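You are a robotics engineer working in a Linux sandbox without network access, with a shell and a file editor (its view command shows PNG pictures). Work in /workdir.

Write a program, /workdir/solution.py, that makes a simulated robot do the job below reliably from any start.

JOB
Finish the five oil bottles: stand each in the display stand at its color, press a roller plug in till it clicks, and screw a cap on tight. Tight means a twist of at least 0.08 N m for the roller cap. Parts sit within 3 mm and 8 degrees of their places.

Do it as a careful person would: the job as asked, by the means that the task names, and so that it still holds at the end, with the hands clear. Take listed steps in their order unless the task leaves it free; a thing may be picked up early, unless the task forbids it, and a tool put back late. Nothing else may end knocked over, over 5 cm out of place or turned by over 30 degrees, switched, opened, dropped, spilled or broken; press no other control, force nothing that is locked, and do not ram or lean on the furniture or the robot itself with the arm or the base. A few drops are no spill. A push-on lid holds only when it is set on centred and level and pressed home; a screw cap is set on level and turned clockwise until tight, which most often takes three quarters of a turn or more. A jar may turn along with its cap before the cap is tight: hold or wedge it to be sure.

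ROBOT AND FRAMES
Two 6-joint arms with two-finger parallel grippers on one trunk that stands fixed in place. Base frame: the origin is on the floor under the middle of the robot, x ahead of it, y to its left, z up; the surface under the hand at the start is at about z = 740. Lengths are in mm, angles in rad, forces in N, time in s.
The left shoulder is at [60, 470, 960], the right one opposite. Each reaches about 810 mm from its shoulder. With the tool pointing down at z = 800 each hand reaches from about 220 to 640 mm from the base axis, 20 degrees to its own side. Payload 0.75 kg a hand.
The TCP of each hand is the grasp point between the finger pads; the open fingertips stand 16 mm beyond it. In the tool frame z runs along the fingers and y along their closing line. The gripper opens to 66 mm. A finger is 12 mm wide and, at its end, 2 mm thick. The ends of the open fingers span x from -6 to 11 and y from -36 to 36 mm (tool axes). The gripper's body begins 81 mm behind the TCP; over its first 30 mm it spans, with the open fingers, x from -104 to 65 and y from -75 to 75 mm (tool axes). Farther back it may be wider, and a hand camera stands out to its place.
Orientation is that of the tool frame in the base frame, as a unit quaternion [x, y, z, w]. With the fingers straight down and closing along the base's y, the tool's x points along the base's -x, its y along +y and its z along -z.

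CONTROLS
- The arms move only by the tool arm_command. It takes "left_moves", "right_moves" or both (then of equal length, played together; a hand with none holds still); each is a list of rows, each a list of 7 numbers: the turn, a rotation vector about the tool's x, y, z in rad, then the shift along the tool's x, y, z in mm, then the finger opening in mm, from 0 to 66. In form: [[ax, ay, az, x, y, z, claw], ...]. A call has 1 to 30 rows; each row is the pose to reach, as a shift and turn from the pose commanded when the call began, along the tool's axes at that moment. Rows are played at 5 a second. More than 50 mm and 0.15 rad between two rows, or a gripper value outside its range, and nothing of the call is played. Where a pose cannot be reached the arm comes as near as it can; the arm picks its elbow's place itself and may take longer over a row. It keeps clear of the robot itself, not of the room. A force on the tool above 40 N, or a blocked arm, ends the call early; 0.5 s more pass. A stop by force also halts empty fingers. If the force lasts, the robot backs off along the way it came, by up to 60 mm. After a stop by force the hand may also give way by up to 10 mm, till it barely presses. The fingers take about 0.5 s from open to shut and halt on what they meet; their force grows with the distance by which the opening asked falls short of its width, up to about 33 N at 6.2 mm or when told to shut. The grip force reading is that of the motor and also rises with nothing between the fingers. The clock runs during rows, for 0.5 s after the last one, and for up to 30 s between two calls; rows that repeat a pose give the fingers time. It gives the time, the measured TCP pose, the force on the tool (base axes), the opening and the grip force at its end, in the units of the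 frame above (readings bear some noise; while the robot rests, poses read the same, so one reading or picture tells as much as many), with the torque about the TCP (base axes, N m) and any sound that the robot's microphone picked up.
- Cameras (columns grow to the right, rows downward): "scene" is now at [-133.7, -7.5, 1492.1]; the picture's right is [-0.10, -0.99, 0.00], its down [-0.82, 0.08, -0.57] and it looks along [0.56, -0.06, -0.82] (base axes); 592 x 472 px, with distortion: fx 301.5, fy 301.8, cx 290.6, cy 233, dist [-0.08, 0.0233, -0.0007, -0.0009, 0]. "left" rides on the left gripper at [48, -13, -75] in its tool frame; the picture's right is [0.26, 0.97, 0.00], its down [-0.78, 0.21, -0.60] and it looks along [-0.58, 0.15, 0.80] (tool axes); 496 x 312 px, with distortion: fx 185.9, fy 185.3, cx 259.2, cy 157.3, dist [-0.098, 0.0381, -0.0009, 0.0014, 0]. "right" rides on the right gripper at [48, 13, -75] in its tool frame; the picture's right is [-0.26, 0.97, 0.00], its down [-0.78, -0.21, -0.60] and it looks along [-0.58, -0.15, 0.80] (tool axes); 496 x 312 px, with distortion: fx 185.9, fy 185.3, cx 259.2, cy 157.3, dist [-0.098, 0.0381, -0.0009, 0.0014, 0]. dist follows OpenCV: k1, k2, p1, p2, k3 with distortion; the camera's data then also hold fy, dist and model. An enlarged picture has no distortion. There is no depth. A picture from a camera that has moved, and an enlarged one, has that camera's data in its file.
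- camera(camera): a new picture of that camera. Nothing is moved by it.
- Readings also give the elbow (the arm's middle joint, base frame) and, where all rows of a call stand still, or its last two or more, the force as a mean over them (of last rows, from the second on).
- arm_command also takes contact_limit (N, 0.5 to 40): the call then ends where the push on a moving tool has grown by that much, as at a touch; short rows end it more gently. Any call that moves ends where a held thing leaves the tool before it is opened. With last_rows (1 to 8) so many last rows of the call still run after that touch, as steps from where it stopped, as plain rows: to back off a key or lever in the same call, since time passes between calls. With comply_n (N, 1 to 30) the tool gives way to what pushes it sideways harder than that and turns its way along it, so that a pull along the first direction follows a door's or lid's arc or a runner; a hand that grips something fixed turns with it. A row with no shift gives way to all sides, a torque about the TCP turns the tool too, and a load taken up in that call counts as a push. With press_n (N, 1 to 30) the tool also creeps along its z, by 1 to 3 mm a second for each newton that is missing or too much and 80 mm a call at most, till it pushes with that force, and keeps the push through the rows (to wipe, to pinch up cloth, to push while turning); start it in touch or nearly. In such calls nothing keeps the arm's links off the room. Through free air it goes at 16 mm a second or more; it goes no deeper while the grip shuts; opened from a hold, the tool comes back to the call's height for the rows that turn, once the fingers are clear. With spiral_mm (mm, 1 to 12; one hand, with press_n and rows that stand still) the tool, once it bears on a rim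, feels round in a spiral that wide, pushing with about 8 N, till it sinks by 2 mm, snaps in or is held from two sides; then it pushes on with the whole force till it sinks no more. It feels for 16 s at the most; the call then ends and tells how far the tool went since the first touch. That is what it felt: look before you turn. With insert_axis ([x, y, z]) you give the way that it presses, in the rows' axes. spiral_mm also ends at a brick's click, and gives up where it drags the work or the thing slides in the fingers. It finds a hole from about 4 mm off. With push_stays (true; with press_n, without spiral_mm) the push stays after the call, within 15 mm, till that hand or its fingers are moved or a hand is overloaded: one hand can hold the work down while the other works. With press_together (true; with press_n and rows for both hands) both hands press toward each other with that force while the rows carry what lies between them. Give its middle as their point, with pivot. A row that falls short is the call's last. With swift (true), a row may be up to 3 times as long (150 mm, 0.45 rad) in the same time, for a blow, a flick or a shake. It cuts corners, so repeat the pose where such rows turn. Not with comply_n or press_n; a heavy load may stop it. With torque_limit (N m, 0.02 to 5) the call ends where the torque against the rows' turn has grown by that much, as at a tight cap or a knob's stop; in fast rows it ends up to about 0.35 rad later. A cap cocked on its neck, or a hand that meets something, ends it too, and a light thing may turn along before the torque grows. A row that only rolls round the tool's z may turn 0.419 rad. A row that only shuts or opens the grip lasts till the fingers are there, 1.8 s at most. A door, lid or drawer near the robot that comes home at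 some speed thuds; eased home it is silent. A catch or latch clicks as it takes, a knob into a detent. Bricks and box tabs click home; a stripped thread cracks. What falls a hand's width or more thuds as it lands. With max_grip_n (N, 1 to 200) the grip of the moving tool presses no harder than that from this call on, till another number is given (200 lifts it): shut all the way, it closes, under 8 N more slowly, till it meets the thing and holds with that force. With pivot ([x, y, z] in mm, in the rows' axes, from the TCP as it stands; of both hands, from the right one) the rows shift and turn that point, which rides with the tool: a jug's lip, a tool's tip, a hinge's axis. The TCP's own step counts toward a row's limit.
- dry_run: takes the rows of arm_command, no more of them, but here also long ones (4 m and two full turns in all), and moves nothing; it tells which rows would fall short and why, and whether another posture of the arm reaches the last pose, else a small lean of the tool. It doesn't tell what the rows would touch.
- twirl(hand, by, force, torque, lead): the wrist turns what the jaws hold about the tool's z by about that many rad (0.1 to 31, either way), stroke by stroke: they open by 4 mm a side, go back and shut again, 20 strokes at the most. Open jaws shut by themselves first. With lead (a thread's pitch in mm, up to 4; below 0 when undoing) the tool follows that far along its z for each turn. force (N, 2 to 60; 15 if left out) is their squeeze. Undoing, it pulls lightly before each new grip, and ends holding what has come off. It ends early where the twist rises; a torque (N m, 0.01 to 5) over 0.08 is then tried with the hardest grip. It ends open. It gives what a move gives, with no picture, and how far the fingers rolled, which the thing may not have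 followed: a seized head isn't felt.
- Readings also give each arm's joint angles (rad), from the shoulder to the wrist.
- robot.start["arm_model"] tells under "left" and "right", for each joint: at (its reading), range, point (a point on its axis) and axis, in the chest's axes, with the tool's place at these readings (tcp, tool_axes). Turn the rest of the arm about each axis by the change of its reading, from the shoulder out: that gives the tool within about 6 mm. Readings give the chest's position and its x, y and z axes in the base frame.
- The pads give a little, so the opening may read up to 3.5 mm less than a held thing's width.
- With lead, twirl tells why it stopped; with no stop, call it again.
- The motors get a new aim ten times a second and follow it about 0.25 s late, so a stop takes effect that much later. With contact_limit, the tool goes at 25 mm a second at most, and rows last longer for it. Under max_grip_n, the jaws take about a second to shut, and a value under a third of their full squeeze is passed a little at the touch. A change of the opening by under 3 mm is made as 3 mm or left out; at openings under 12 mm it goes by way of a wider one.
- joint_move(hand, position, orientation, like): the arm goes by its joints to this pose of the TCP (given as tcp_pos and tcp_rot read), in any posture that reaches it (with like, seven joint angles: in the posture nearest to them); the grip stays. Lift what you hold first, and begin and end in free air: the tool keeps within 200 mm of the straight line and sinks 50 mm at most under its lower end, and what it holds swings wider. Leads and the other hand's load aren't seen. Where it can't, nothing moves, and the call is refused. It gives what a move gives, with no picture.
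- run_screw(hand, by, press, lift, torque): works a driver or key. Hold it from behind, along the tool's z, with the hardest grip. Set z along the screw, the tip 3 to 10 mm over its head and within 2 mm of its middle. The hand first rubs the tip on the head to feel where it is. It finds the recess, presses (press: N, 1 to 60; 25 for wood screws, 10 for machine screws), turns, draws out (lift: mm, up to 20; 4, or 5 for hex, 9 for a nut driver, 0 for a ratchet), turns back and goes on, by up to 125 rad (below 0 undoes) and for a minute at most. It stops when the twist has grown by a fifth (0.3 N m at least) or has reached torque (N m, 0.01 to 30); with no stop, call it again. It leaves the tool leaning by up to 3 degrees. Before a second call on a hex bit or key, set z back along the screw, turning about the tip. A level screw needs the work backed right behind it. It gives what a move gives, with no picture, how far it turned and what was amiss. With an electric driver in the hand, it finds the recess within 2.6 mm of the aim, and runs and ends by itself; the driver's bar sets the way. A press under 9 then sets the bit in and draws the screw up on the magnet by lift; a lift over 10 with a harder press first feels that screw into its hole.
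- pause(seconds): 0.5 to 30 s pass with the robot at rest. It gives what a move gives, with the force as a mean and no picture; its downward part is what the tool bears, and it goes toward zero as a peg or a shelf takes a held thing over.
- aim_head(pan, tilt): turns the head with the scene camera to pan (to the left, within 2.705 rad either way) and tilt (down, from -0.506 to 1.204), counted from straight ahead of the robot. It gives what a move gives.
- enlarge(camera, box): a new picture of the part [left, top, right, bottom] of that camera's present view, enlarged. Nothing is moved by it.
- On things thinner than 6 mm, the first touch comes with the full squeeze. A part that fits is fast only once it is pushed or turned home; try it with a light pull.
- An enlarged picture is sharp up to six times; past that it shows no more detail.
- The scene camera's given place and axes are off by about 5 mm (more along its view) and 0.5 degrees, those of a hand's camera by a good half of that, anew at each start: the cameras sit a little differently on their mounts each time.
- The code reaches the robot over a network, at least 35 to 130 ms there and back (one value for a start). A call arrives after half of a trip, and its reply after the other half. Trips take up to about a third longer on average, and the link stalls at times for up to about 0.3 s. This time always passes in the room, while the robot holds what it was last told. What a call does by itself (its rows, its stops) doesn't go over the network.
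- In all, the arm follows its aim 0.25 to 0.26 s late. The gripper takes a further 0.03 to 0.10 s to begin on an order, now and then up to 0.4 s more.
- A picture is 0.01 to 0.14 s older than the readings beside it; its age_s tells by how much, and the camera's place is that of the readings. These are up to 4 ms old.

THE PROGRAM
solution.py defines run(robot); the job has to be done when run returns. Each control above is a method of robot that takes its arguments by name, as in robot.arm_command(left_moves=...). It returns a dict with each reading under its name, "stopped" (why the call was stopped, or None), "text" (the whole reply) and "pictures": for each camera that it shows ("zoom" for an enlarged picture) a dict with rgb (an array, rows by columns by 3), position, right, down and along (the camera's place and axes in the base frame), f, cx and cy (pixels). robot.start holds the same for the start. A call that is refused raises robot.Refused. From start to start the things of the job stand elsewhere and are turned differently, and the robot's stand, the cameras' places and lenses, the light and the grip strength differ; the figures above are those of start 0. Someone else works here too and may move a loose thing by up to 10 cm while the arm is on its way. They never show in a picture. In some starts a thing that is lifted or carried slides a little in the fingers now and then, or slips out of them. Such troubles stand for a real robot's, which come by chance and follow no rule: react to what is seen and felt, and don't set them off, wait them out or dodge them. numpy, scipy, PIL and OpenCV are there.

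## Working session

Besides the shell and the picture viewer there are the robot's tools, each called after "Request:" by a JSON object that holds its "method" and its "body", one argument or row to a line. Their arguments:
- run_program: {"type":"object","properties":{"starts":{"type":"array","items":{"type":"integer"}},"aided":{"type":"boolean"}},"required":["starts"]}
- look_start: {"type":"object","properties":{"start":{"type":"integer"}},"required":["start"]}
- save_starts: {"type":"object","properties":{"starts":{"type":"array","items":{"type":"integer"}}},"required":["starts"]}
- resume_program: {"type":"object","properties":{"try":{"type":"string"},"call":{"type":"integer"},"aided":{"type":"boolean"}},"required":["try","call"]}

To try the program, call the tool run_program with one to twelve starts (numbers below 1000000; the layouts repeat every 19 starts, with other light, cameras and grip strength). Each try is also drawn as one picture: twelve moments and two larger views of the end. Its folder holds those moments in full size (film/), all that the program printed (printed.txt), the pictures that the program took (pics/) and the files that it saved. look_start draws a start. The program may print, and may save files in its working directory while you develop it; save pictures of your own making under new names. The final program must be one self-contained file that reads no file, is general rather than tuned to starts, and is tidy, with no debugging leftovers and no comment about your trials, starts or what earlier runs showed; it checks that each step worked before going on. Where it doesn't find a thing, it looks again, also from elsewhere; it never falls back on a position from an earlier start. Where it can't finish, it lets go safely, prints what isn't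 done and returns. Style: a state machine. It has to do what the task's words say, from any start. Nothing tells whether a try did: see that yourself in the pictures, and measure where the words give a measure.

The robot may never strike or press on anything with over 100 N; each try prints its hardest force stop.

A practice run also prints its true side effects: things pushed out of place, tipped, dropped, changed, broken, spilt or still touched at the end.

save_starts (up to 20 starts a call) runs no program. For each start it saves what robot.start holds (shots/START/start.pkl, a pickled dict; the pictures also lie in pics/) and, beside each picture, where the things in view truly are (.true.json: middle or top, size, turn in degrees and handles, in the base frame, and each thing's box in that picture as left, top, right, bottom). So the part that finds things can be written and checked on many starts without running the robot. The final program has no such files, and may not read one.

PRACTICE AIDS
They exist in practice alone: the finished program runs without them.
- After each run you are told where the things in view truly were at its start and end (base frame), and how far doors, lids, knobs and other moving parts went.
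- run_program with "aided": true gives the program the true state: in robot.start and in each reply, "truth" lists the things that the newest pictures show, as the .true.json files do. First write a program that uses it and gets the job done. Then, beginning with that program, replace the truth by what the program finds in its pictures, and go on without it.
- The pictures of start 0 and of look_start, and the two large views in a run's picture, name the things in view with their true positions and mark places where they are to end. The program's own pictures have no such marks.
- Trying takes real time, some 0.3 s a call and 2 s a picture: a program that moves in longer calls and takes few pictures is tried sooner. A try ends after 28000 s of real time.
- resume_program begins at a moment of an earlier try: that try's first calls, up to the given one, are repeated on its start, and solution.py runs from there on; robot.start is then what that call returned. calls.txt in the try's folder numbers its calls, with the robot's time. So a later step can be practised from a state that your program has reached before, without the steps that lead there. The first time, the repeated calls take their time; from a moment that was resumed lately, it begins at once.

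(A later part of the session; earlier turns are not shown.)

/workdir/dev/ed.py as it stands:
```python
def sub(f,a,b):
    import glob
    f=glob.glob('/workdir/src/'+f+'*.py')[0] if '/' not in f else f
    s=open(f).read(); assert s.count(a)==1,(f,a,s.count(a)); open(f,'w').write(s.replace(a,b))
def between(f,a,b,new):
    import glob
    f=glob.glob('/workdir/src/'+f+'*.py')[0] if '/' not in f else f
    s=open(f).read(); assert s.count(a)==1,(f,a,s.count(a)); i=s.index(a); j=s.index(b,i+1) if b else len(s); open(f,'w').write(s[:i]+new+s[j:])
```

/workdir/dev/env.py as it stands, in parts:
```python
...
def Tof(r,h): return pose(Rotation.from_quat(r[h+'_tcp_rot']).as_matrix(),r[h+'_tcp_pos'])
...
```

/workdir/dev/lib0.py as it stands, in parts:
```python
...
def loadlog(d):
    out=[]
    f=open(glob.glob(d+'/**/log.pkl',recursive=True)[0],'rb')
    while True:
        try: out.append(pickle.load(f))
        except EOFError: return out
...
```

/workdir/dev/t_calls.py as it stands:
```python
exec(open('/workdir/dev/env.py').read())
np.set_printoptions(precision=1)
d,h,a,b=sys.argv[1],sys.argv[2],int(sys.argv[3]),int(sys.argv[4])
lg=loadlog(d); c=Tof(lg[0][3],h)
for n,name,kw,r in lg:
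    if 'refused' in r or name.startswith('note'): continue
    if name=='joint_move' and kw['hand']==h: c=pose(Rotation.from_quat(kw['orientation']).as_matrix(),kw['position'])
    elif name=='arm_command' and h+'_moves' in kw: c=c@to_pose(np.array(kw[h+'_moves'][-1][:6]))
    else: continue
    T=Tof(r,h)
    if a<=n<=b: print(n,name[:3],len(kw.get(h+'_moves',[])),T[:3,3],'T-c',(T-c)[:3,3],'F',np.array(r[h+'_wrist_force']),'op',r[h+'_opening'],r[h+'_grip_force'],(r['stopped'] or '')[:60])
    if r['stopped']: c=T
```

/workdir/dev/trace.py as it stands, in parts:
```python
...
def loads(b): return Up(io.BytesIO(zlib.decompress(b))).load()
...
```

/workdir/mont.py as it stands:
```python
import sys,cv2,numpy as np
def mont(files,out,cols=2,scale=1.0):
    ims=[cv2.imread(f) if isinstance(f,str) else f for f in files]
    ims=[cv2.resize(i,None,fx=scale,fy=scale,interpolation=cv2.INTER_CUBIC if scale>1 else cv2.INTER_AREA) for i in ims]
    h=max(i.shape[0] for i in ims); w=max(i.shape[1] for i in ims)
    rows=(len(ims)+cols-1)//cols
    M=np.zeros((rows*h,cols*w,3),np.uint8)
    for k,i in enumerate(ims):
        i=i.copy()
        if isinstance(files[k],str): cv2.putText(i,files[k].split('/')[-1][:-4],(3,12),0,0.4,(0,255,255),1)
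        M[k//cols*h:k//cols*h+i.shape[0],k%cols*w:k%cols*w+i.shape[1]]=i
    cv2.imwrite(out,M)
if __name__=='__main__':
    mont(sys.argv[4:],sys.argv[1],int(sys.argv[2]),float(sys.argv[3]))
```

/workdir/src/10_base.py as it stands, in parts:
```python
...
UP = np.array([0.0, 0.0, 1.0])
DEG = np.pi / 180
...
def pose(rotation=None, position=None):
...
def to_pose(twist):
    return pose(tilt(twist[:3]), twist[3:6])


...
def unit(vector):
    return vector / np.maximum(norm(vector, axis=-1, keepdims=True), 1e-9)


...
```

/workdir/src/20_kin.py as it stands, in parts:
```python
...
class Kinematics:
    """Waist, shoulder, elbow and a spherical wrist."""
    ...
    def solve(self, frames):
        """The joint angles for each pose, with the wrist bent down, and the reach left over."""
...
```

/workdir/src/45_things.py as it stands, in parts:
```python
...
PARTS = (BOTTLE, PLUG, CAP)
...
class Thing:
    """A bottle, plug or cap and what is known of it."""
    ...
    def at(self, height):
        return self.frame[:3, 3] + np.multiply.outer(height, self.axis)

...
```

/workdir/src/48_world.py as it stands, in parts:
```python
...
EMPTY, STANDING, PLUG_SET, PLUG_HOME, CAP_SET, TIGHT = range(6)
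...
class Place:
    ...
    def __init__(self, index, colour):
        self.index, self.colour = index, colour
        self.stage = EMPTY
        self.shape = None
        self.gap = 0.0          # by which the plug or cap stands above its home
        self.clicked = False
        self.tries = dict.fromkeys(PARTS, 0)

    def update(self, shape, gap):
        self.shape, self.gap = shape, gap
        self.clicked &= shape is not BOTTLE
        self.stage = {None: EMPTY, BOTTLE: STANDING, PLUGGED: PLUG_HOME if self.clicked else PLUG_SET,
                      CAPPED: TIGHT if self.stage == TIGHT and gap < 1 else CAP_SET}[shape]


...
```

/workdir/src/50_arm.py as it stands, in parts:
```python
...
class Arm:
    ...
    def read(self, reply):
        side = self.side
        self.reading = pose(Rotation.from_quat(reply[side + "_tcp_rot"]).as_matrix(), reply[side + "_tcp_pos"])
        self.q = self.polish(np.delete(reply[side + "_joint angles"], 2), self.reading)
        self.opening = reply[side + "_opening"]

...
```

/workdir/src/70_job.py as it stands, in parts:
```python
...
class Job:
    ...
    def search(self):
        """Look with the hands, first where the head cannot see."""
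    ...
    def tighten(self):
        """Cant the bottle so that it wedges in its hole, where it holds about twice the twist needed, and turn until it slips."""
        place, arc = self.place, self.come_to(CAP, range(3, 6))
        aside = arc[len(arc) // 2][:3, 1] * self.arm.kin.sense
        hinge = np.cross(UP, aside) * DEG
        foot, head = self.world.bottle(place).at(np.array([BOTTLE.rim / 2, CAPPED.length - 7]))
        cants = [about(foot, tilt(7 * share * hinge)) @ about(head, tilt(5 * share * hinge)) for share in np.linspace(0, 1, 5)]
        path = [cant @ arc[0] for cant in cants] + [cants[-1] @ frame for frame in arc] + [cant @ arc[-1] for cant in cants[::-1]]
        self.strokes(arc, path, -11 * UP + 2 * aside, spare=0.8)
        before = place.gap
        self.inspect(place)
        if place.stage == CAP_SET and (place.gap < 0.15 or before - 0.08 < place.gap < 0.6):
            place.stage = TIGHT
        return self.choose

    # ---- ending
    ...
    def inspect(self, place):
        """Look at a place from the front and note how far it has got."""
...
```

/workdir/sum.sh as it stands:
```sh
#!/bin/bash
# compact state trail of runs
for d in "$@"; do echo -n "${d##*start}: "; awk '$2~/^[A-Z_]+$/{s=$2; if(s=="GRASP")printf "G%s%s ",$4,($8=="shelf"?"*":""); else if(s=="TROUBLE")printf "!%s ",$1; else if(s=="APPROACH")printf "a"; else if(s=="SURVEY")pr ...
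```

Request:
{"method": "run_program", "body": {
  "starts": [61,82,85,76,78,79,81,84],
  "aided": true
}}

```text
start 61: the program ran to its end; ended at 1956 s after 846 calls; force stops 0; side effects: none; picture: runs/035_start61/film.png
truly, at the start (base frame, mm): lavender blend bottle middle [228.0, 36.0, 783.0], turned -177.0 degrees; mint blend bottle middle [253.0, 245.0, 750.0], turned -179.0 degrees; rose blend bottle middle [235.0, -29.0, 783.0], turned -35.0 degrees; lemon blend bottle middle [312.0, 117.0, 783.0], turned 106.0 degrees; juniper blend bottle middle [200.0, 100.0, 783.0], turned 15.0 degrees; roller plug middle [224.0, -180.0, 756.0], turned -18.0 degrees; roller cap middle [337.0, -285.0, 765.0], turned 0.0 degrees; roller plug middle [313.0, -239.0, 756.0], turned 88.0 degrees; roller cap middle [337.0, -335.0, 765.0], turned 0.0 degrees; roller plug middle [252.0, -290.0, 765.0], turned 0.0 degrees; roller cap middle [337.0, -385.0, 765.0], turned 0.0 degrees; roller plug middle [287.0, -367.0, 756.0], turned -146.0 degrees; roller cap middle [450.0, -250.0, 759.0], turned 155.0 degrees; roller plug middle [242.0, -462.0, 747.0], turned 8.0 degrees; roller cap middle [494.0, -333.0, 751.0], turned 86.0 degrees; display stand middle [382.0, -110.0, 763.0], turned -90.0 degrees
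truly, at the end (base frame, mm): lavender blend bottle middle [394.0, -14.0, 791.0], turned -12.0 degrees; mint blend bottle middle [393.0, -61.0, 791.0], turned -7.0 degrees; rose blend bottle middle [392.0, -108.0, 791.0], turned 98.0 degrees; lemon blend bottle middle [392.0, -155.0, 791.0], turned -22.0 degrees; juniper blend bottle middle [391.0, -202.0, 791.0], turned -125.0 degrees; roller cap middle [393.0, -61.0, 829.0], turned -17.0 degrees; roller cap middle [394.0, -14.0, 829.0], turned -9.0 degrees; roller cap middle [392.0, -108.0, 829.0], turned 12.0 degrees; roller cap middle [392.0, -155.0, 829.0], turned 154.0 degrees; roller cap middle [391.0, -202.0, 829.0], turned 124.0 degrees; blue face towel middle [667.0, -537.0, 760.0], its own corners [[647.0, -439.0, 766.0], [734.0, -463.0, 743.0], [699.0, -480.0, 753.0], [529.0, -601.0, 743.0]], 27% lying open
All five bottles stand at their colours, plugged and capped.

start 82: the program ran to its end; ended at 1811 s after 731 calls; force stops 0; side effects: none; picture: runs/035_start82/film.png
truly, at the start (base frame, mm): lavender blend bottle middle [303.0, 108.0, 774.0], turned 14.0 degrees; mint blend bottle middle [328.0, 215.0, 774.0], turned -102.0 degrees; rose blend bottle middle [432.0, 33.0, 783.0], turned -138.0 degrees; lemon blend bottle middle [372.0, 193.0, 783.0], turned 92.0 degrees; juniper blend bottle middle [368.0, 141.0, 783.0], turned -93.0 degrees; roller plug middle [333.0, -85.0, 747.0], turned 42.0 degrees; roller cap middle [487.0, -185.0, 765.0], turned 0.0 degrees; roller plug middle [454.0, -116.0, 756.0], turned -6.0 degrees; roller cap middle [472.0, -258.0, 759.0], turned 150.0 degrees; roller plug middle [356.0, -192.0, 756.0], turned 53.0 degrees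; roller cap middle [481.0, -360.0, 750.0], turned -64.0 degrees; roller plug middle [431.0, -226.0, 756.0], turned -46.0 degrees; roller cap middle [600.0, -193.0, 759.0], turned -132.0 degrees; roller plug middle [370.0, -348.0, 747.0], turned 10.0 degrees; roller cap middle [542.0, -305.0, 759.0], turned 145.0 degrees; bottling board middle [487.0, -10.0, 752.0], turned -90.0 degrees
truly, at the end (base frame, mm): lavender blend bottle middle [537.0, 82.0, 791.0], turned 141.0 degrees; mint blend bottle middle [536.0, 35.0, 791.0], turned -100.0 degrees; rose blend bottle middle [534.0, -13.0, 791.0], turned 136.0 degrees; lemon blend bottle middle [533.0, -60.0, 791.0], turned -174.0 degrees; juniper blend bottle middle [532.0, -107.0, 791.0], turned 118.0 degrees; roller plug middle [532.0, -106.0, 830.0], turned -5.0 degrees; roller cap middle [534.0, -13.0, 829.0], turned -51.0 degrees; roller cap middle [537.0, 82.0, 829.0], turned 40.0 degrees; roller cap middle [533.0, -60.0, 829.0], turned 45.0 degrees; roller cap middle [532.0, -107.0, 829.0], turned -8.0 degrees; roller cap middle [536.0, 35.0, 829.0], turned 33.0 degrees
All five bottles stand at their colours, plugged and capped.

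start 85: the program ran to its end; ended at 2529 s after 1201 calls; force stops 0; side effects: roller cap0 is still touched; picture: runs/035_start85/film.png
truly, at the start (base frame, mm): lavender blend bottle middle [278.0, 39.0, 783.0], turned 19.0 degrees; mint blend bottle middle [256.0, 272.0, 774.0], turned 37.0 degrees; rose blend bottle middle [285.0, -22.0, 783.0], turned -77.0 degrees; lemon blend bottle middle [256.0, 169.0, 783.0], turned 100.0 degrees; juniper blend bottle middle [350.0, 113.0, 783.0], turned 134.0 degrees; roller plug middle [323.0, -125.0, 756.0], turned -147.0 degrees; roller cap middle [386.0, -208.0, 759.0], turned 179.0 degrees; roller plug middle [351.0, -188.0, 756.0], turned 31.0 degrees; roller cap middle [414.0, -270.0, 759.0], turned 98.0 degrees; roller plug middle [302.0, -240.0, 765.0], turned 0.0 degrees; roller cap middle [371.0, -367.0, 759.0], turned 109.0 degrees; roller plug middle [302.0, -285.0, 765.0], turned 0.0 degrees; roller cap middle [520.0, -194.0, 759.0], turned -53.0 degrees; roller plug middle [267.0, -354.0, 756.0], turned -108.0 degrees; roller cap middle [512.0, -312.0, 759.0], turned -177.0 degrees; display stand middle [432.0, -60.0, 763.0], turned -90.0 degrees
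truly, at the end (base frame, mm): lavender blend bottle middle [434.0, 30.0, 791.0], turned 73.0 degrees; mint blend bottle middle [432.0, -17.0, 791.0], turned 19.0 degrees; rose blend bottle middle [430.0, -64.0, 791.0], turned 3.0 degrees; lemon blend bottle middle [428.0, -111.0, 791.0], turned -47.0 degrees; juniper blend bottle middle [426.0, -158.0, 791.0], turned 76.0 degrees; roller plug middle [426.0, -158.0, 830.0], turned -131.0 degrees; roller cap middle [386.0, -209.0, 871.0], turned 178.0 degrees; roller cap middle [432.0, -17.0, 829.0], turned -13.0 degrees; roller cap middle [430.0, -64.0, 829.0], turned 50.0 degrees; roller cap middle [428.0, -111.0, 829.0], turned 33.0 degrees; roller cap middle [434.0, 30.0, 829.0], turned 56.0 degrees; display stand middle [422.0, -64.0, 763.0], turned -92.0 degrees; bottling board middle [387.0, -60.0, 752.0], turned -90.0 degrees; bottle leaflet middle [688.0, -69.0, 873.0], turned -93.0 degrees
insert: the plug would not go in
insert: the plug would not go in
insert: the plug would not go in
tighten: the stand is not where it was
tighten: the stand is not where it was

start 76: the program ran to its end; ended at 2126 s after 849 calls; force stops 0; side effects: none; picture: runs/035_start76/film.png
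truly, at the start (base frame, mm): lavender blend bottle middle [355.0, 134.0, 750.0], turned -88.0 degrees; mint blend bottle middle [417.0, 336.0, 774.0], turned 144.0 degrees; rose blend bottle middle [378.0, 89.0, 774.0], turned 31.0 degrees; lemon blend bottle middle [429.0, 217.0, 783.0], turned 104.0 degrees; juniper blend bottle middle [353.0, 198.0, 750.0], turned -91.0 degrees; roller plug middle [486.0, -40.0, 756.0], turned 166.0 degrees; roller cap middle [537.0, -185.0, 765.0], turned 0.0 degrees; roller plug middle [371.0, -102.0, 747.0], turned 89.0 degrees; roller cap middle [537.0, -235.0, 765.0], turned 0.0 degrees; roller plug middle [486.0, -163.0, 756.0], turned -125.0 degrees; roller cap middle [523.0, -312.0, 759.0], turned -83.0 degrees; roller plug middle [412.0, -210.0, 756.0], turned -76.0 degrees; roller cap middle [659.0, -132.0, 759.0], turned 64.0 degrees; roller plug middle [411.0, -276.0, 756.0], turned 136.0 degrees; roller cap middle [661.0, -201.0, 759.0], turned 35.0 degrees; bottling board middle [537.0, -10.0, 752.0], turned -90.0 degrees
truly, at the end (base frame, mm): lavender blend bottle middle [585.0, 83.0, 791.0], turned -42.0 degrees; mint blend bottle middle [584.0, 36.0, 791.0], turned 0.0 degrees; rose blend bottle middle [583.0, -11.0, 791.0], turned -70.0 degrees; lemon blend bottle middle [582.0, -58.0, 791.0], turned 68.0 degrees; juniper blend bottle middle [581.0, -105.0, 791.0], turned -64.0 degrees; roller cap middle [584.0, 36.0, 829.0], turned -143.0 degrees; roller cap middle [583.0, -11.0, 829.0], turned -39.0 degrees; roller cap middle [582.0, -58.0, 829.0], turned 21.0 degrees; roller cap middle [581.0, -105.0, 829.0], turned -40.0 degrees; roller cap middle [585.0, 83.0, 829.0], turned -56.0 degrees
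All five bottles stand at their colours, plugged and capped.

start 78: the program ran to its end; ended at 2190 s after 860 calls; force stops 0; side effects: none; picture: runs/035_start78/film.png
truly, at the start (base frame, mm): lavender blend bottle middle [348.0, 19.0, 783.0], turned 5.0 degrees; mint blend bottle middle [230.0, 207.0, 774.0], turned -147.0 degrees; rose blend bottle middle [269.0, -32.0, 783.0], turned 52.0 degrees; lemon blend bottle middle [212.0, 155.0, 750.0], turned 82.0 degrees; juniper blend bottle middle [235.0, 93.0, 774.0], turned 151.0 degrees; roller plug middle [309.0, -163.0, 756.0], turned 20.0 degrees; roller cap middle [366.0, -227.0, 759.0], turned 8.0 degrees; roller plug middle [333.0, -230.0, 756.0], turned -76.0 degrees; roller cap middle [412.0, -348.0, 759.0], turned -77.0 degrees; roller plug middle [253.0, -315.0, 756.0], turned -39.0 degrees; roller cap middle [387.0, -385.0, 765.0], turned 0.0 degrees; roller plug middle [216.0, -361.0, 747.0], turned -135.0 degrees; roller cap middle [462.0, -263.0, 759.0], turned 123.0 degrees; roller plug middle [253.0, -409.0, 756.0], turned -5.0 degrees; roller cap middle [457.0, -335.0, 765.0], turned 0.0 degrees; display stand middle [432.0, -110.0, 763.0], turned -90.0 degrees
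truly, at the end (base frame, mm): lavender blend bottle middle [432.0, -9.0, 791.0], turned -161.0 degrees; mint blend bottle middle [421.0, -55.0, 791.0], turned -29.0 degrees; rose blend bottle middle [411.0, -101.0, 791.0], turned -107.0 degrees; lemon blend bottle middle [400.0, -147.0, 791.0], turned -146.0 degrees; juniper blend bottle middle [389.0, -193.0, 791.0], turned 40.0 degrees; roller cap middle [411.0, -101.0, 829.0], turned 166.0 degrees; roller cap middle [389.0, -193.0, 829.0], turned 134.0 degrees; roller cap middle [432.0, -9.0, 829.0], turned 105.0 degrees; roller cap middle [400.0, -147.0, 829.0], turned 36.0 degrees; roller cap middle [421.0, -55.0, 829.0], turned -143.0 degrees
tighten: the stand is not where it was
tighten: the stand is not where it was
tighten: the stand is not where it was
tighten: the stand is not where it was
All five bottles stand at their colours, plugged and capped.

start 79: the program ran to its end; ended at 1806 s after 736 calls; force stops 0; side effects: none; picture: runs/035_start79/film.png
truly, at the start (base frame, mm): lavender blend bottle middle [265.0, 96.0, 783.0], turned 128.0 degrees; mint blend bottle middle [321.0, 305.0, 774.0], turned -165.0 degrees; rose blend bottle middle [251.0, 17.0, 783.0], turned 2.0 degrees; lemon blend bottle middle [273.0, 150.0, 783.0], turned 38.0 degrees; juniper blend bottle middle [317.0, 119.0, 787.0], turned 36.0 degrees; roller plug middle [340.0, -135.0, 756.0], turned 173.0 degrees; roller cap middle [366.0, -221.0, 759.0], turned 177.0 degrees; roller plug middle [271.0, -178.0, 756.0], turned -36.0 degrees; roller cap middle [387.0, -285.0, 765.0], turned 0.0 degrees; roller plug middle [302.0, -240.0, 765.0], turned 0.0 degrees; roller cap middle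 [374.0, -322.0, 759.0], turned 22.0 degrees; roller cap middle [455.0, -221.0, 759.0], turned -177.0 degrees; roller plug middle [302.0, -330.0, 765.0], turned 0.0 degrees; roller cap middle [511.0, -277.0, 759.0], turned -30.0 degrees; bottling board middle [387.0, -60.0, 752.0], turned -90.0 degrees; display stand middle [432.0, -60.0, 763.0], turned -90.0 degrees
truly, at the end (base frame, mm): lavender blend bottle middle [435.0, 32.0, 791.0], turned -145.0 degrees; mint blend bottle middle [434.0, -15.0, 791.0], turned -149.0 degrees; rose blend bottle middle [433.0, -62.0, 791.0], turned 112.0 degrees; lemon blend bottle middle [432.0, -109.0, 791.0], turned -75.0 degrees; juniper blend bottle middle [431.0, -156.0, 791.0], turned -75.0 degrees; roller cap middle [431.0, -156.0, 829.0], turned 26.0 degrees; roller cap middle [434.0, -15.0, 829.0], turned 61.0 degrees; roller cap middle [435.0, 32.0, 829.0], turned 28.0 degrees; roller cap middle [432.0, -109.0, 829.0], turned 49.0 degrees; roller cap middle [433.0, -62.0, 829.0], turned 70.0 degrees
All five bottles stand at their colours, plugged and capped.

start 81: the program ran to its end; ended at 1939 s after 763 calls; force stops 0; side effects: none; picture: runs/035_start81/film.png
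truly, at the start (base frame, mm): lavender blend bottle middle [219.0, 2.0, 774.0], turned -140.0 degrees; mint blend bottle middle [318.0, 179.0, 774.0], turned 138.0 degrees; rose blend bottle middle [286.0, -127.0, 783.0], turned 116.0 degrees; lemon blend bottle middle [230.0, 80.0, 774.0], turned 90.0 degrees; juniper blend bottle middle [269.0, 27.0, 783.0], turned -121.0 degrees; roller plug middle [279.0, -216.0, 756.0], turned -81.0 degrees; roller cap middle [342.0, -344.0, 759.0], turned 134.0 degrees; roller cap middle [348.0, -399.0, 759.0], turned -72.0 degrees; roller cap middle [363.0, -445.0, 759.0], turned -56.0 degrees; roller plug middle [266.0, -365.0, 756.0], turned 135.0 degrees; roller cap middle [427.0, -330.0, 759.0], turned -22.0 degrees; roller plug middle [268.0, -464.0, 756.0], turned -35.0 degrees; roller cap middle [517.0, -368.0, 759.0], turned 155.0 degrees; bottling board middle [387.0, -160.0, 752.0], turned -90.0 degrees; display stand middle [432.0, -160.0, 763.0], turned -90.0 degrees; bottle leaflet middle [689.0, -158.0, 873.0], turned -92.0 degrees
truly, at the end (base frame, mm): lavender blend bottle middle [436.0, -68.0, 791.0], turned 50.0 degrees; mint blend bottle middle [435.0, -115.0, 791.0], turned -134.0 degrees; rose blend bottle middle [433.0, -162.0, 791.0], turned -156.0 degrees; lemon blend bottle middle [432.0, -209.0, 791.0], turned 133.0 degrees; juniper blend bottle middle [430.0, -256.0, 791.0], turned 133.0 degrees; roller cap middle [432.0, -209.0, 829.0], turned -172.0 degrees; roller cap middle [430.0, -256.0, 829.0], turned 126.0 degrees; roller cap middle [433.0, -162.0, 829.0], turned -171.0 degrees; roller cap middle [436.0, -68.0, 829.0], turned 61.0 degrees; roller plug middle [436.0, -68.0, 830.0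], turned -25.0 degrees; roller cap middle [435.0, -115.0, 829.0], turned -102.0 degrees
All five bottles stand at their colours, plugged and capped.

start 84: the program ran to its end; ended at 1703 s after 693 calls; force stops 0; side effects: none; picture: runs/035_start84/film.png
truly, at the start (base frame, mm): lavender blend bottle middle [369.0, 2.0, 783.0], turned -84.0 degrees; mint blend bottle middle [373.0, 178.0, 783.0], turned -92.0 degrees; rose blend bottle middle [331.0, -23.0, 774.0], turned 147.0 degrees; lemon blend bottle middle [355.0, 114.0, 783.0], turned -4.0 degrees; juniper blend bottle middle [302.0, 77.0, 750.0], turned -90.0 degrees; roller plug middle [402.0, -200.0, 765.0], turned 0.0 degrees; roller cap middle [479.0, -262.0, 759.0], turned 154.0 degrees; roller plug middle [335.0, -239.0, 747.0], turned -7.0 degrees; roller cap middle [434.0, -326.0, 759.0], turned -179.0 degrees; roller plug middle [402.0, -290.0, 765.0], turned 0.0 degrees; roller cap middle [493.0, -458.0, 750.0], turned 6.0 degrees; roller plug middle [356.0, -353.0, 756.0], turned -126.0 degrees; roller cap middle [557.0, -285.0, 765.0], turned 0.0 degrees; roller plug middle [318.0, -374.0, 747.0], turned -176.0 degrees; roller cap middle [517.0, -324.0, 759.0], turned -83.0 degrees; bottling board middle [487.0, -110.0, 752.0], turned -90.0 degrees
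truly, at the end (base frame, mm): lavender blend bottle middle [536.0, -14.0, 791.0], turned 125.0 degrees; mint blend bottle middle [536.0, -61.0, 791.0], turned 167.0 degrees; rose blend bottle middle [535.0, -108.0, 791.0], turned -97.0 degrees; lemon blend bottle middle [535.0, -155.0, 791.0], turned -107.0 degrees; juniper blend bottle middle [535.0, -202.0, 791.0], turned 104.0 degrees; roller cap middle [535.0, -155.0, 829.0], turned 45.0 degrees; roller cap middle [535.0, -202.0, 829.0], turned 135.0 degrees; roller cap middle [536.0, -61.0, 829.0], turned 42.0 degrees; roller cap middle [536.0, -14.0, 829.0], turned -129.0 degrees; roller cap middle [535.0, -108.0, 829.0], turned -34.0 degrees
All five bottles stand at their colours, plugged and capped.
```

```bash
cd /workdir; ./sum.sh runs/035_start* | cut -c1-420; python3 dev/t_stat.py runs/035_start* | cut -c1-400; grep -E "examine|   by|TROUBLE|follow" runs/035_start78/out.txt | awk '$1>400' | sed 's/  */ /g; s/plug \[[^]]*\] t[0-9]*//; s/cap \[[^]]*\] t[0-9]*//' | cut -c1-130
```

```text
61: SV aGb4 aGb2 aGb3 aGb1 SV SEARCH aGb0* aGb0 aGp aGp* aGp aGp* aGp aGp* aGp aGp* aGp aGc sst aGc sst aGc sst aGc sst aGc* aGc sst st R  846 END [5, 5, 5, 5, 5] t1955 cpu 249
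76: SV aGb2 aGb3 aGb1* aGb1 aGb4* aGb4 aGb0* aGb0 aGp aGp* aGp aGp aGp* aGp aGp* aGp aGc sst aGc sst aGc sst aGc* aGc sst aGc* aGc sst st R  849 END [5, 5, 5, 5, 5] t2126 cpu 174
78: SV aGb4 aGb3 aGb2 aGb0 aGb1* aGb1 aGp* aGp aGp* aGp aGp* aGp aGp* aGp aGp* aGp aGc sst !494 SV st !521 SV st !548 SV st !576 SV st aGc sst aGc sst aGc sst aGc* aGc sst R  860 END [5, 5, 5, 5, 5] t2189 cpu 337
79: SV aGb3 aGb4 aGb2 aGb1 aGb0 aGp aGp aGp PH aGp* aGp aGp* aGp PH aGc sst aGc sst aGc sst aGc* aGc sst aGc* aGc sst R  736 END [5, 5, 5, 5, 5] t1805 cpu 180
81: SV aGb4 aGb3 aGb2 aGb1 aGb0 aGp* aGp aGp* aGp aGp* aGp aGp* aGp PH aGp* aGp aGc sst aGc sst aGc sst aGc* aGc ssst aGc* aGc sst R  763 END [5, 5, 5, 5, 5] t1939 cpu 211
82: SV aGb2 aGb3 aGb4 aGb1 aGb0 aGp aGp aGp aGp* aGp aGp* aGp aGc sst aGc* aGc sst aGc* aGc sst aGc* aGc sst aGc* aGc sst R  731 END [5, 5, 5, 5, 5] t1810 cpu 192
84: SV aGb4 aGb2 aGb3 aGb1 aGb0* aGb0 aGp aGp aGp aaGp aaGp aGp* aGp aGc sst aGc sst aGc sst aGc* aGc sst aGc* aGc sst R  693 END [5, 5, 5, 5, 5] t1703 cpu 201
85: SV aGb3 aGb4 aGb2 aGb1 aGb0 aGp aGp PH PH aGp* aGp aGp* aGp !456 SV aGp !587 SV aGp aGp* aGp !763 SV aGp aGc sst !951 SV st !979 SV st aGc sst aGc sst aGc* aGc sst aGc* 1201 END [3, 5, 5, 5, 5] t2528 cpu 365
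runs/035_start61 rel [0, 0, 1, 0, 0] IT3 IT6 IT6 IF4 IF4 IF4 IF4 IT7 IT6
runs/035_start76 rel [0, 0, 0, 1, 0] IF4 IT7 IT3 IT4 IT4 IT4
runs/035_start78 rel [1, 0, 1, 0, 1] IT5 IT5 IT4 IT5 IT5
runs/035_start79 rel [1, 0, 0, -1, 1] IT6 IT3 IF4 IF7 PT3 IT7 IF7 PT4
runs/035_start81 rel [-1, 0, -1, 0, 0] IT7 IT5 IT6 IF7 PF9 IT5
runs/035_start82 rel [0, -1, 0, 1, 0] IT6 IT3 IT5 IT4 IT6
runs/035_start84 rel [0, 0, 0, -1, 0] IT4 IT6 IT6 IT7 IT4
runs/035_start85 rel [1, 0, -1, -1] IT3 IF7 PF9 PT2 IF4 IT4 IF4 IF4 IF4 IF4 IF4 IF4 IF4 IF4 IF4 IF4 IF4 IF4 IF4 IF4 IF4 IF4 IT5 IF4 IF4 IF4 IF4 IF4 IF4 IF4 IF4 IF4 IF4 IF4 IF4 IF4 IF4 IF4 IT6
b [(1, 34), (2, 2), (4, 3), (5, 1)]
p [(1, 35), (2, 3), (5, 1), (8, 4)]
c [(1, 38), (2, 1)]
('b', False) 55 share min 0.58 mean [ 0.07  0.17 -0.14  0.08 -0.05] sd [0.38 0.56 0.47 0.37 0.45] max [2.1 2.6 2.  2.3 2.2] ['78:149', '78:149', '76:216']
('b', True) 42 share min 0.59 mean [-0.31 -0.78  0.95  0.15 -0.04] sd [0.72 0.62 0.89 1.   0.85] max [1.9 3.3 4.  2.6 2.4] ['76:213', '76:213', '79:117']
('c', False) 40 share min 0.61 mean [-0.03 -0.62  0.06  0.02  0.06] sd [0.18 0.82 0.37 0.12 0.17] max [0.5 3.5 1.4 0.7 0.7] ['78:622', '78:804', '78:804']
('c', True) 39 share min 0.87 mean [-0.12 -0.68 -0.09  0.48  0.27] sd [0.49 0.49 0.63 0.83 0.91] max [1.3 1.6 1.3 2.7 2.2] ['85:1022', '76:532', '78:672']
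('p', False) 78 share min 0.46 mean [-0.04 -0.04 -0.25  0.09  0.06] sd [0.28 0.52 0.43 0.19 0.15] max [1.1 1.6 1.5 0.9 0.7] ['85:516', '85:304', '85:202']
('p', True) 43 share min 0.47 mean [-0.02  0.4  -0.38  0.68  0.16] sd [0.48 0.54 0.86 0.71 0.92] max [1.2 2.1 2.8 2.  2. ] ['85:491', '79:190', '61:476']
follow max [ 0.   0.   0.  14.   6.   5.8] {'APPROACH': 2, 'GRASP': 13, 'INSERT': 4, 'TIGHTEN': 6}
 439 examine 0 stage 3 gap 0.6 bottle [ 0.5 -0.2 791.0] t0  stand [ 433.0 -105.0 763.0] t0
 464 examine 4 stage 4 gap 5.2 bottle [ -0.9 0.1 791.0] t0   stand [ 433.0 -105.0 763.0] t0 rel -95
 482 by right lean 32 cost 0.5 open 35
 485 examine 4 stage 4 gap 0.2 bottle [ -0.7 -0.1 791.0] t0   stand [ 433.0 -105.0 763.0] t0 rel -58
 485 by right lean 32 cost 0.5 open 35
 494 TROUBLE the stand is not where it was
 498 follow [0.0 0.0 0.0] [-8.3 3.0 -3.1]
 501 examine 4 stage 4 gap -0.1 bottle [ 0.3 -0.1 791.0] t0   stand [ 426.0 -104.0 763.0] t0 rel -95
 503 follow [0.0 0.0 0.0] [0.0 0.0 0.0]
 511 by right lean 24 cost 1.0 open 35
 521 TROUBLE the stand is not where it was
 525 follow [0.0 0.0 0.0] [-14.0 6.0 -5.8]
 528 examine 4 stage 4 gap -0.1 bottle [ 0.3 0.4 791.0] t0   stand [ 414.0 -101.0 763.0] t0 rel -94
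 530 follow [0.0 0.0 0.0] [ 0.0 0.0 -0.0]
 538 by right lean 24 cost 1.0 open 35
 548 TROUBLE the stand is not where it was
 552 follow [0.0 0.0 0.0] [-5.3 0.3 -1.5]
 555 examine 4 stage 4 gap -0.0 bottle [ 0.6 -0.2 791.0] t0   stand [ 410.0 -101.0 763.0] t0 rel -94
 557 follow [0.0 0.0 0.0] [0.0 0.0 0.0]
 565 by right lean 24 cost 1.0 open 35
 576 TROUBLE the stand is not where it was
 580 follow [0.0 0.0 0.0] [-10.0 1.4 -3.8]
 583 examine 4 stage 4 gap -0.1 bottle [ 0.3 0.6 791.0] t0   stand [ 402.0 -100.0 763.0] t0 rel -95
 585 follow [0.0 0.0 0.0] [0.0 0.0 0.0]
 593 by right lean 24 cost 1.0 open 35
 604 examine 4 stage 4 gap -0.1 bottle [ 0.8 -0.5 791.0] t0   stand [ 401.0 -100.0 763.0] t0 rel -95
 604 by right lean 12 cost 1.0 open 35
 630 examine 3 stage 4 gap 5.2 bottle [ 0.4 -0.0 791.0] t0   stand [ 401.0 -100.0 763.0] t0 rel -114
 645 by right lean 0 cost 0.3 open 35
 648 examine 3 stage 4 gap 0.5 bottle [ 0.4 0.2 791.0] t0   stand [ 401.0 -100.0 763.0] t0 rel -33
 648 by right lean 0 cost 0.3 open 35
 660 examine 3 stage 4 gap -0.1 bottle [ 0.0 -0.2 791.0] t0   stand [ 402.0 -100.0 763.0] t0 rel -114
 660 by right lean 0 cost 1.0 open 35
 683 examine 2 stage 4 gap 5.2 bottle [ -0.8 -0.4 791.0] t0   stand [402.0 -99.0 763.0] t0 rel -88
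 699 by right lean 0 cost 0.3 open 35
 702 examine 2 stage 4 gap 0.4 bottle [ 0.2 0.3 791.0] t0   stand [402.0 -99.0 763.0] t0 rel -8
 702 by right lean 0 cost 0.3 open 35
 714 examine 2 stage 4 gap -0.2 bottle [ -0.1 -0.2 791.0] t0   stand [402.0 -99.0 763.0] t0 rel -87
 714 by right lean 0 cost 1.0 open 35
 740 examine 1 stage 4 gap 5.2 bottle [ 0.9 1.1 791.0] t0   stand [402.0 -99.0 763.0] t0 rel -178
 755 by right lean 0 cost 0.3 open 35
 758 examine 1 stage 4 gap 0.4 bottle [ -0.2 0.6 791.0] t0   stand [402.0 -99.0 763.0] t0 rel -88
 758 by right lean 0 cost 0.3 open 35
 770 examine 1 stage 4 gap -0.2 bottle [ -0.1 0.2 791.0] t0   stand [402.0 -98.0 763.0] t0 rel -177
 770 by right lean 0 cost 1.0 open 35
 814 examine 0 stage 4 gap 5.2 bottle [ -0.2 -1.0 791.0] t0  stand [ 402.0 -100.0 763.0] t0 rel 93
 829 by right lean 0 cost 0.3 open 35
 832 examine 0 stage 4 gap 0.5 bottle [ -0.1 0.1 791.0] t0  stand [403.0 -99.0 763.0] t0 rel 171
 832 by right lean 0 cost 0.3 open 35
 844 examine 0 stage 4 gap -0.1 bottle [ -0.2 -1.1 791.0] t0  stand [403.0 -99.0 763.0] t0 rel 94
 844 by right lean 0 cost 1.0 open 35
 847 examine 0 stage 5 gap -0.2 bottle [ -0.2 -1.2 791.0] t0  stand [403.0 -99.0 763.0] t0 rel 94
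 850 examine 1 stage 5 gap -0.2 bottle [ 0.3 -0.5 791.0] t0   stand [403.0 -99.0 763.0] t0 rel -178
 853 examine 2 stage 5 gap -0.2 bottle [ 0.4 -0.4 791.0] t0   stand [403.0 -99.0 763.0] t0 rel -87
 856 examine 3 stage 5 gap -0.1 bottle [ -0.2 0.1 791.0] t0   stand [403.0 -99.0 763.0] t0 rel -114
 859 examine 4 stage 5 gap -0.1 bottle [ -0.0 0.4 791.0] t0   stand [403.0 -99.0 763.0] t0 rel -94
```

```bash
cd /workdir && python3 dev/t_calls.py runs/035_start78 right 486 492 | cut -c1-110; python3 dev/t_calls.py runs/035_start78 right 512 519 | cut -c1-110;  python3 dev/t_calls.py runs/035_start78 right 594 602 | cut -c1-110; cat > dev/t_rows.py <<'E'
exec(open('/workdir/dev/env.py').read())
np.set_printoptions(precision=1)
d,h=sys.argv[1:3]; N=list(map(int,sys.argv[3:]))
lg=loadlog(d); st=lg[0][3]; c=Tof(st,h); kin=Kinematics(st['arm_model'][h],st['chest position'])
for n,name,kw,r in lg:
    if 'refused' in r or name.startswith('note'): continue
    c0=c
    if name=='joint_move' and kw['hand']==h: c=pose(Rotation.from_quat(kw['orientation']).as_matrix(),kw['position'])
    elif name=='arm_command' and h+'_moves' in kw: c=c@to_pose(np.array(kw[h+'_moves'][-1][:6]))
    else: continue
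    if n in N:
        print('from',T[:3,3],kin.solve(T)[0]/DEG,'y',T[:3,1])
        for row in kw[h+'_moves']: F=c0@to_pose(np.array(row[:6])); print('   ',F[:3,3],kin.solve(F)[0]/DEG,row[6])
    T=Tof(r,h)
    if n in N: print('end ',T[:3,3],kin.solve(T)[0]/DEG)
    if r['stopped']: c=T
E
```

```text
486 arm 16 [438.4 -10.1 874.5] T-c [-2.3  0.9 -3.7] F [-1.3 -0.3  3.2] op 35.0 0.2 
488 arm 7 [438.4 -10.6 849.7] T-c [-2.0  0.2 -3.4] F [2.1 3.7 4.6] op 35.0 0.1 
489 arm 27 [438.3 -10.0 847.3] T-c [ -3.0  -3.1 -18.7] F [2.9 2.5 1.1] op 20.2 28.8 
490 arm 15 [438.1 -11.3 848.0] T-c [ -4.8  -3.5 -29.9] F [11.6 15.9 -3.7] op 35.4 0.1 
491 arm 27 [439.0 -11.5 845.1] T-c [ -2.3  -4.6 -20.9] F [-5.8 -9.9  0.7] op 19.7 29.1 
492 arm 9 [439.5 -11.5 879.4] T-c [ -2.9  -5.2 -37.5] F [-0.1 -1.4 -7.9] op 34.7 0.0 
512 arm 30 [435.7 -10.5 874.8] T-c [-1.4 -0.9 -3.2] F [2.4 3.3 4.5] op 34.7 0.1 
513 arm 1 [435.5 -10.6 874.4] T-c [-1.6 -1.0 -3.6] F [2.1 2.3 4.7] op 34.7 0.1 
515 arm 7 [435.9 -10.2 849.6] T-c [-2.5  0.8 -3.3] F [2.9 3.2 4.7] op 34.7 0.2 
516 arm 27 [435.3 -11.3 845.7] T-c [ -4.0  -4.3 -20.1] F [-5.8 -8.0 -3.4] op 20.2 28.9 
517 arm 15 [436.4 -11.6 846.8] T-c [ -4.5  -3.7 -30.8] F [10.0 12.0 -4.2] op 35.4 0.0 
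518 arm 27 [434.1 -10.0 844.0] T-c [ -5.2  -3.0 -21.8] F [5.1 9.1 0.8] op 20.1 29.2 
519 arm 9 [433.9 -11.2 881.3] T-c [ -3.6  -6.4 -35.3] F [-0.9 -1.4 -5.7] op 35.0 0.0 
594 arm 30 [430.4 -10.9 883.6] T-c [-2.6 -6.9 -7.0] F [-13.5 -15.9  -0.6] op 34.5 0.0 
595 arm 4 [430.2 -10.4 874.7] T-c [ 0.0 -3.2 -3.2] F [2.5 1.4 5.2] op 34.5 0.1 
597 arm 7 [430.4 -10.1 849.3] T-c [ 0.4 -3.1 -3.5] F [ 0.5 -0.1  4.1] op 34.5 0.1 
598 arm 27 [430.1 -11.1 841.9] T-c [ -4.0  -4.8 -23.1] F [ 4.0  5.8 -2.8] op 20.6 28.8 
599 arm 15 [430.9  -8.5 850.1] T-c [-3.8 -2.4 -8.4] F [-14.6 -16.1  -0.8] op 35.5 0.0 
600 arm 27 [430.5 -10.8 842.1] T-c [ -3.6  -4.5 -22.9] F [ 9.8 13.7  1.2] op 19.7 29.1 
601 arm 9 [430.2 -11.4 880.4] T-c [ -3.8  -5.8 -35.4] F [ 0.3 -0.4 -6.4] op 34.9 0.0 
602 arm 18 [394.9 -26.8 879.5] T-c [ -1.2  -3.3 -26.0] F [ 8.4 13.9 -2.8] op 65.8 0.0 
```

```bash
cd /workdir && cat > /tmp/e3.py <<'E'
exec(open('/workdir/dev/ed.py').read())
sub('48',"""        self.clicked = False
""","""        self.clicked = False
        self.wedged = False     # whether the cap has just been turned with the bottle wedged
""")
sub('48',"""        self.shape, self.gap = shape, gap
""","""        tight = (self.stage == TIGHT and gap < 1) or (self.wedged and (gap < 0.15 or self.gap - 0.08 < gap < 0.6))
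        self.shape, self.gap, self.wedged = shape, gap, False
""")
sub('48',"TIGHT if self.stage == TIGHT and gap < 1 else CAP_SET","TIGHT if tight else CAP_SET")
sub('70',"""        before = place.gap
        self.inspect(place)
        if place.stage == CAP_SET and (place.gap < 0.15 or before - 0.08 < place.gap < 0.6):
            place.stage = TIGHT
        return self.choose
""","""        place.wedged = True
        return self.check
""")
E
python3 /tmp/e3.py; awk '$1>=345 && $1<=460' runs/035_start85/out.txt | sed 's/  */ /g; s/fit //; s/share //' | cut -c1-120
```

```text
 345 CARRY t717 opening 13.2
 345 SHELVE t717 
 348 line [-1.0 -0.3 0.9]
 349 APPROACH t735 p 276,-59L-59 0.72 -> 1 right cost 0.2 lean 56 skew 0 open 29
 352 obs =p 277,-61L-57 0.73; =p 312,-123L123 0.68;
 352 GRASP t741 p 277,-61L-57 0.73 -> 1 right cost 0.4 lean 61 skew 0 open 29
 355 grasp 0.85/179 [-0.1 -0.4] [-0.3 -0.0 -0.1] err [ 0.9 -0.2 0.5] tilt 93/93
 357 line [ 0.8 0.6 -0.0]
 361 CARRY t760 opening 13.0
 362 check_load 0.49/47 [0.0 1.1] [-0.1 0.7 1.1] err [ 0.1 -1.1 0.2] tilt 93/94
 364 INSERT t769 
 365 check_load 0.59/56 [0.5 0.5] [ 0.2 0.9 -0.1] err [ 0.2 -0.2 -0.1] tilt 1/0
 367 seat 0.52/79 [-0.1 -0.2] [ 0.3 -2.2 -0.8] err [ 0.1 -0.5 -0.3] tilt 0/0
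 368 line [0.1 0.1 1.6]
 369 line [1.5 0.6 3.9]
 374 press False sank [ 0.1 0.0 -0.3] steps 4
 376 check_load 0.71/66 [-0.2 0.2] [-1.5 0.5 0.3] err [ 0.4 -1.8 -0.4] tilt 1/0
 378 seat 0.53/79 [-0.1 0.0] [ 0.1 -1.9 -0.9] err [-0.1 -0.2 -0.4] tilt 0/0
 379 line [-0.9 -0.2 0.1]
 380 line [1.2 0.6 4.2]
 385 press False sank [-0.0 0.0 -0.1] steps 4
 387 check_load 0.71/66 [-0.2 -0.2] [-0.6 0.1 0.2] err [ 0.2 -2.1 -0.3] tilt 1/0
 389 seat 0.54/81 [-0.1 -0.1] [-0.1 -2.2 -0.9] err [ 0.6 -0.2 -0.4] tilt 0/0
 390 line [-1.1 0.6 -2.8]
 392 line [2.4 2.3 4.7]
 397 press False sank [-0.3 0.5 -0.1] steps 4
 399 check_load 0.70/64 [0.0 0.1] [-0.5 0.0 0.1] err [ 0.8 -2.8 -0.2] tilt 1/0
 401 seat 0.56/84 [-0.1 -0.0] [ 0.5 -2.7 -1.0] err [ 0.3 -0.5 -0.5] tilt 0/0
 402 line [ 0.1 -0.3 1.7]
 403 line [1.3 0.5 4.4]
 408 press False sank [0.5 0.4 0.1] steps 4
 410 check_load 0.84/76 [-0.3 -0.3] [ 0.0 -0.1 0.1] err [ 0.4 -3.1 0.2] tilt 1/0
 412 seat 0.45/68 [-0.0 0.1] [ 0.4 -2.2 -1.1] err [ 0.2 0.3 -0.6] tilt 0/0
 413 line [ 0.1 -0.3 0.3]
 414 line [1.5 1.5 4.8]
 419 press False sank [-0.1 0.9 -0.4] steps 4
 421 check_load 0.80/73 [-0.0 -0.2] [0.0 0.0 0.0] err [ 0.2 -3.0 -0.0] tilt 0/0
 423 seat 0.50/75 [-0.1 0.0] [ 0.5 -2.6 -0.9] err [ 0.4 -0.2 -0.4] tilt 0/0
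 424 line [-2.3 -0.5 -1.9]
 426 line [1.9 1.7 4.5]
 431 press False sank [ 0.3 0.6 -0.2] steps 4
 433 check_load 0.71/65 [-0.0 -0.1] [ 0.1 -0.0 0.0] err [ 0.5 -3.0 0.3] tilt 0/0
 435 seat 0.53/79 [-0.1 -0.0] [ 0.3 -2.1 -0.9] err [ 0.2 0.2 -0.4] tilt 0/0
 436 line [0.7 0.8 1.1]
 437 line [0.6 0.9 4.4]
 442 press False sank [0.2 1.0 0.1] steps 4
 444 check_load 0.80/73 [0.1 0.2] [-0.6 0.1 0.0] err [-0.2 -2.9 -0.6] tilt 0/0
 446 seat 0.67/95 [-0.0 0.0] [ 0.5 -2.6 -1.1] err [-0.0 -0.2 -0.6] tilt 0/0
 447 line [-2.0 -0.1 0.5]
 450 line [3.1 1.8 4.7]
 455 press False sank [-0.3 0.4 -0.0] steps 4
 456 TROUBLE the plug would not go in
 456 RECOVER t872 
```

```bash
cd /workdir && cat dev/t_fit.py | head -30; python3 dev/t_fit.py 035_85 365 367 410 412
```

```text
exec(open('/workdir/dev/env.py').read())
# t_fit.py run_start n n ... : fits redrawn (red prior, green result), refit with present code
ims=[]; jobs={}
for a in sys.argv[1:]:
    if not a.isdigit(): d='runs/'+a.replace('_','_start'); jobs[d]=[]
    else: jobs[d].append(int(a))
for d,N in jobs.items():
  for k in notes(d,'grasp','check_load','seat'):
    if k['n'] in N:
        v=k['view']; F,fit=refine(v,k['bench'],k['shape'],k['frame'],k['spread'])
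        im=draw(v,k['bench'],[Thing(k['shape'],k['frame'])],col=(0,0,255)); im=draw(v,k['bench'],[Thing(k['shape'],F)],im)
        im[(v.hidden>0)&(np.indices(v.hidden.shape).sum(0)%6==0)]=(255,128,0)
        ims.append(label(cv2.resize(im,(420,264),interpolation=cv2.INTER_AREA),'%s %d %s %.2f/%d'%(d[-3:],k['n'],k['tag'],fit.share,fit.matches)))
c=min(3,len(ims))
while len(ims)%c: ims.append(ims[0]*0)
cv2.imwrite('pics/show.png',np.vstack([np.hstack(ims[i:i+c]) for i in range(0,len(ims),c)]))
```

View /workdir/pics/show.png

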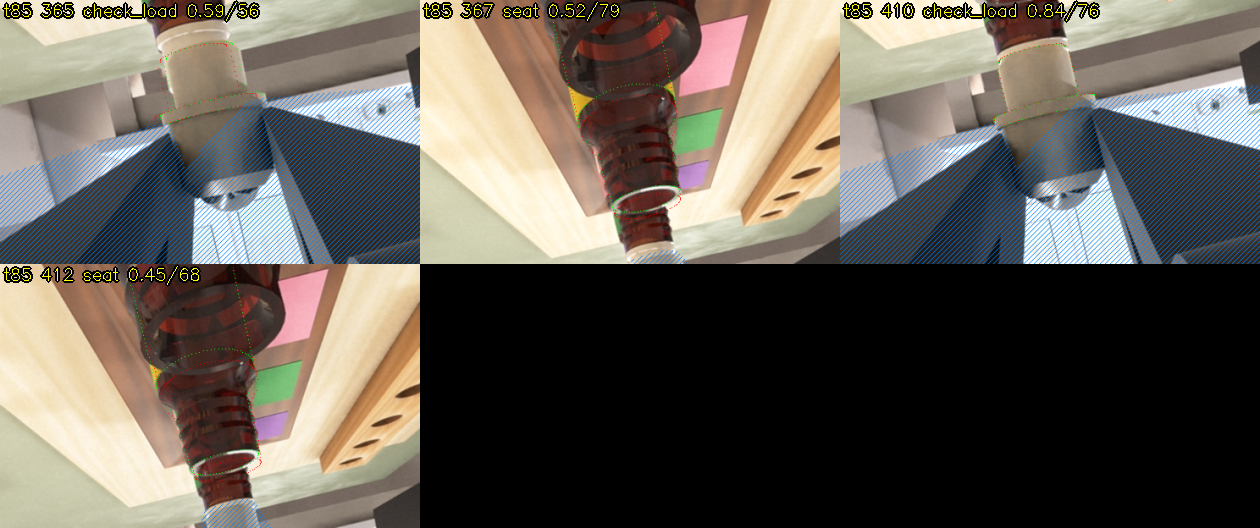

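```bash
cd /workdir && cat > dev/t_depth.py <<'E'
exec(open('/workdir/dev/env.py').read())
import re
np.set_printoptions(precision=2)
rows=[]
for d in sys.argv[1:]:
    E={}
    for l in open(d+'/out.txt'):
        m=re.search(r'err \[(.*)\]',l)
        if m: E[int(l.split()[0])]=np.array(m.group(1).split(),float)
    cum=0; k=0; last=None
    for n,name,kw,r in loadlog(d):
        if name=='note:grasp': cum=0; k=0
        if name=='note:check_load' and n in E:
            o=loads(kw); sh=o['shape']; a,b=Thing(sh,o['frame']).centre,Thing(sh,o['result']).centre; ray=unit(b-o['view'].pose[:3,3])
            step=(b-a)@ray; cum+=step; k+=1; last=(PARTS.index(sh),k,step,cum,ray,E[n])
        if name=='note:seat' and n in E and last:
            p,k_,step,cum_,ray,e=last; h=unit(ray*[1,1,0]); rel=e-E[n]
            o=loads(kw); a,b=Thing(o['shape'],o['frame']).at(69),Thing(o['shape'],o['result']).at(69); r2=unit(b-o['view'].pose[:3,3])
            rows.append((p,k_,step,cum_,rel@h,rel@np.cross(UP,h),rel[2],ray@h,(b-a)@r2,(b-a)[2],int(d[-2:]),n))
R=np.array(rows); np.save('/tmp/R.npy',R)
for p in(1,2):
    for lo,hi in((2,2),(3,4),(5,20)):
        a=R[(R[:,0]==p)&(R[:,1]>=lo)&(R[:,1]<=hi)]
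        if len(a)>3:
            X=np.c_[a[:,3]*a[:,7],a[:,9],np.ones(len(a))]; c=np.linalg.lstsq(X,a[:,4],rcond=None)[0]
            print(p,lo,len(a),'step,cum,along,side,z mean',a[:,2:7].mean(0),'sd',a[:,2:7].std(0),'seat depth,z',a[:,8:10].mean(0),a[:,8:10].std(0),'coef',c,'res %.2f'%(a[:,4]-X@c).std())
E
python3 dev/t_depth.py runs/034_start* runs/035_start*
```

```text
1 2 98 step,cum,along,side,z mean [-0.33 -0.69 -0.58  0.12 -0.30] sd [0.44 0.73 0.86 0.52 0.67] seat depth,z [-1.52 -0.14] [0.50 0.48] coef [ 0.61  0.30 -0.14] res 0.75
1 3 24 step,cum,along,side,z mean [-0.22 -0.86 -1.62  0.06  0.86] sd [0.42 0.93 0.94 0.45 2.85] seat depth,z [-1.50 -0.54] [0.81 0.36] coef [ 0.62 -0.48 -1.35] res 0.78
1 5 30 step,cum,along,side,z mean [ 0.08 -1.26 -1.99 -0.05  0.13] sd [0.64 0.98 0.88 0.42 0.44] seat depth,z [-1.71 -0.72] [0.80 0.20] coef [ 0.59  0.75 -0.71] res 0.55
2 2 94 step,cum,along,side,z mean [-0.09 -0.60 -0.36  0.02 -0.61] sd [0.30 0.73 0.61 0.53 0.49] seat depth,z [-0.74  0.08] [0.51 0.34] coef [ 0.15  0.19 -0.30] res 0.59
```

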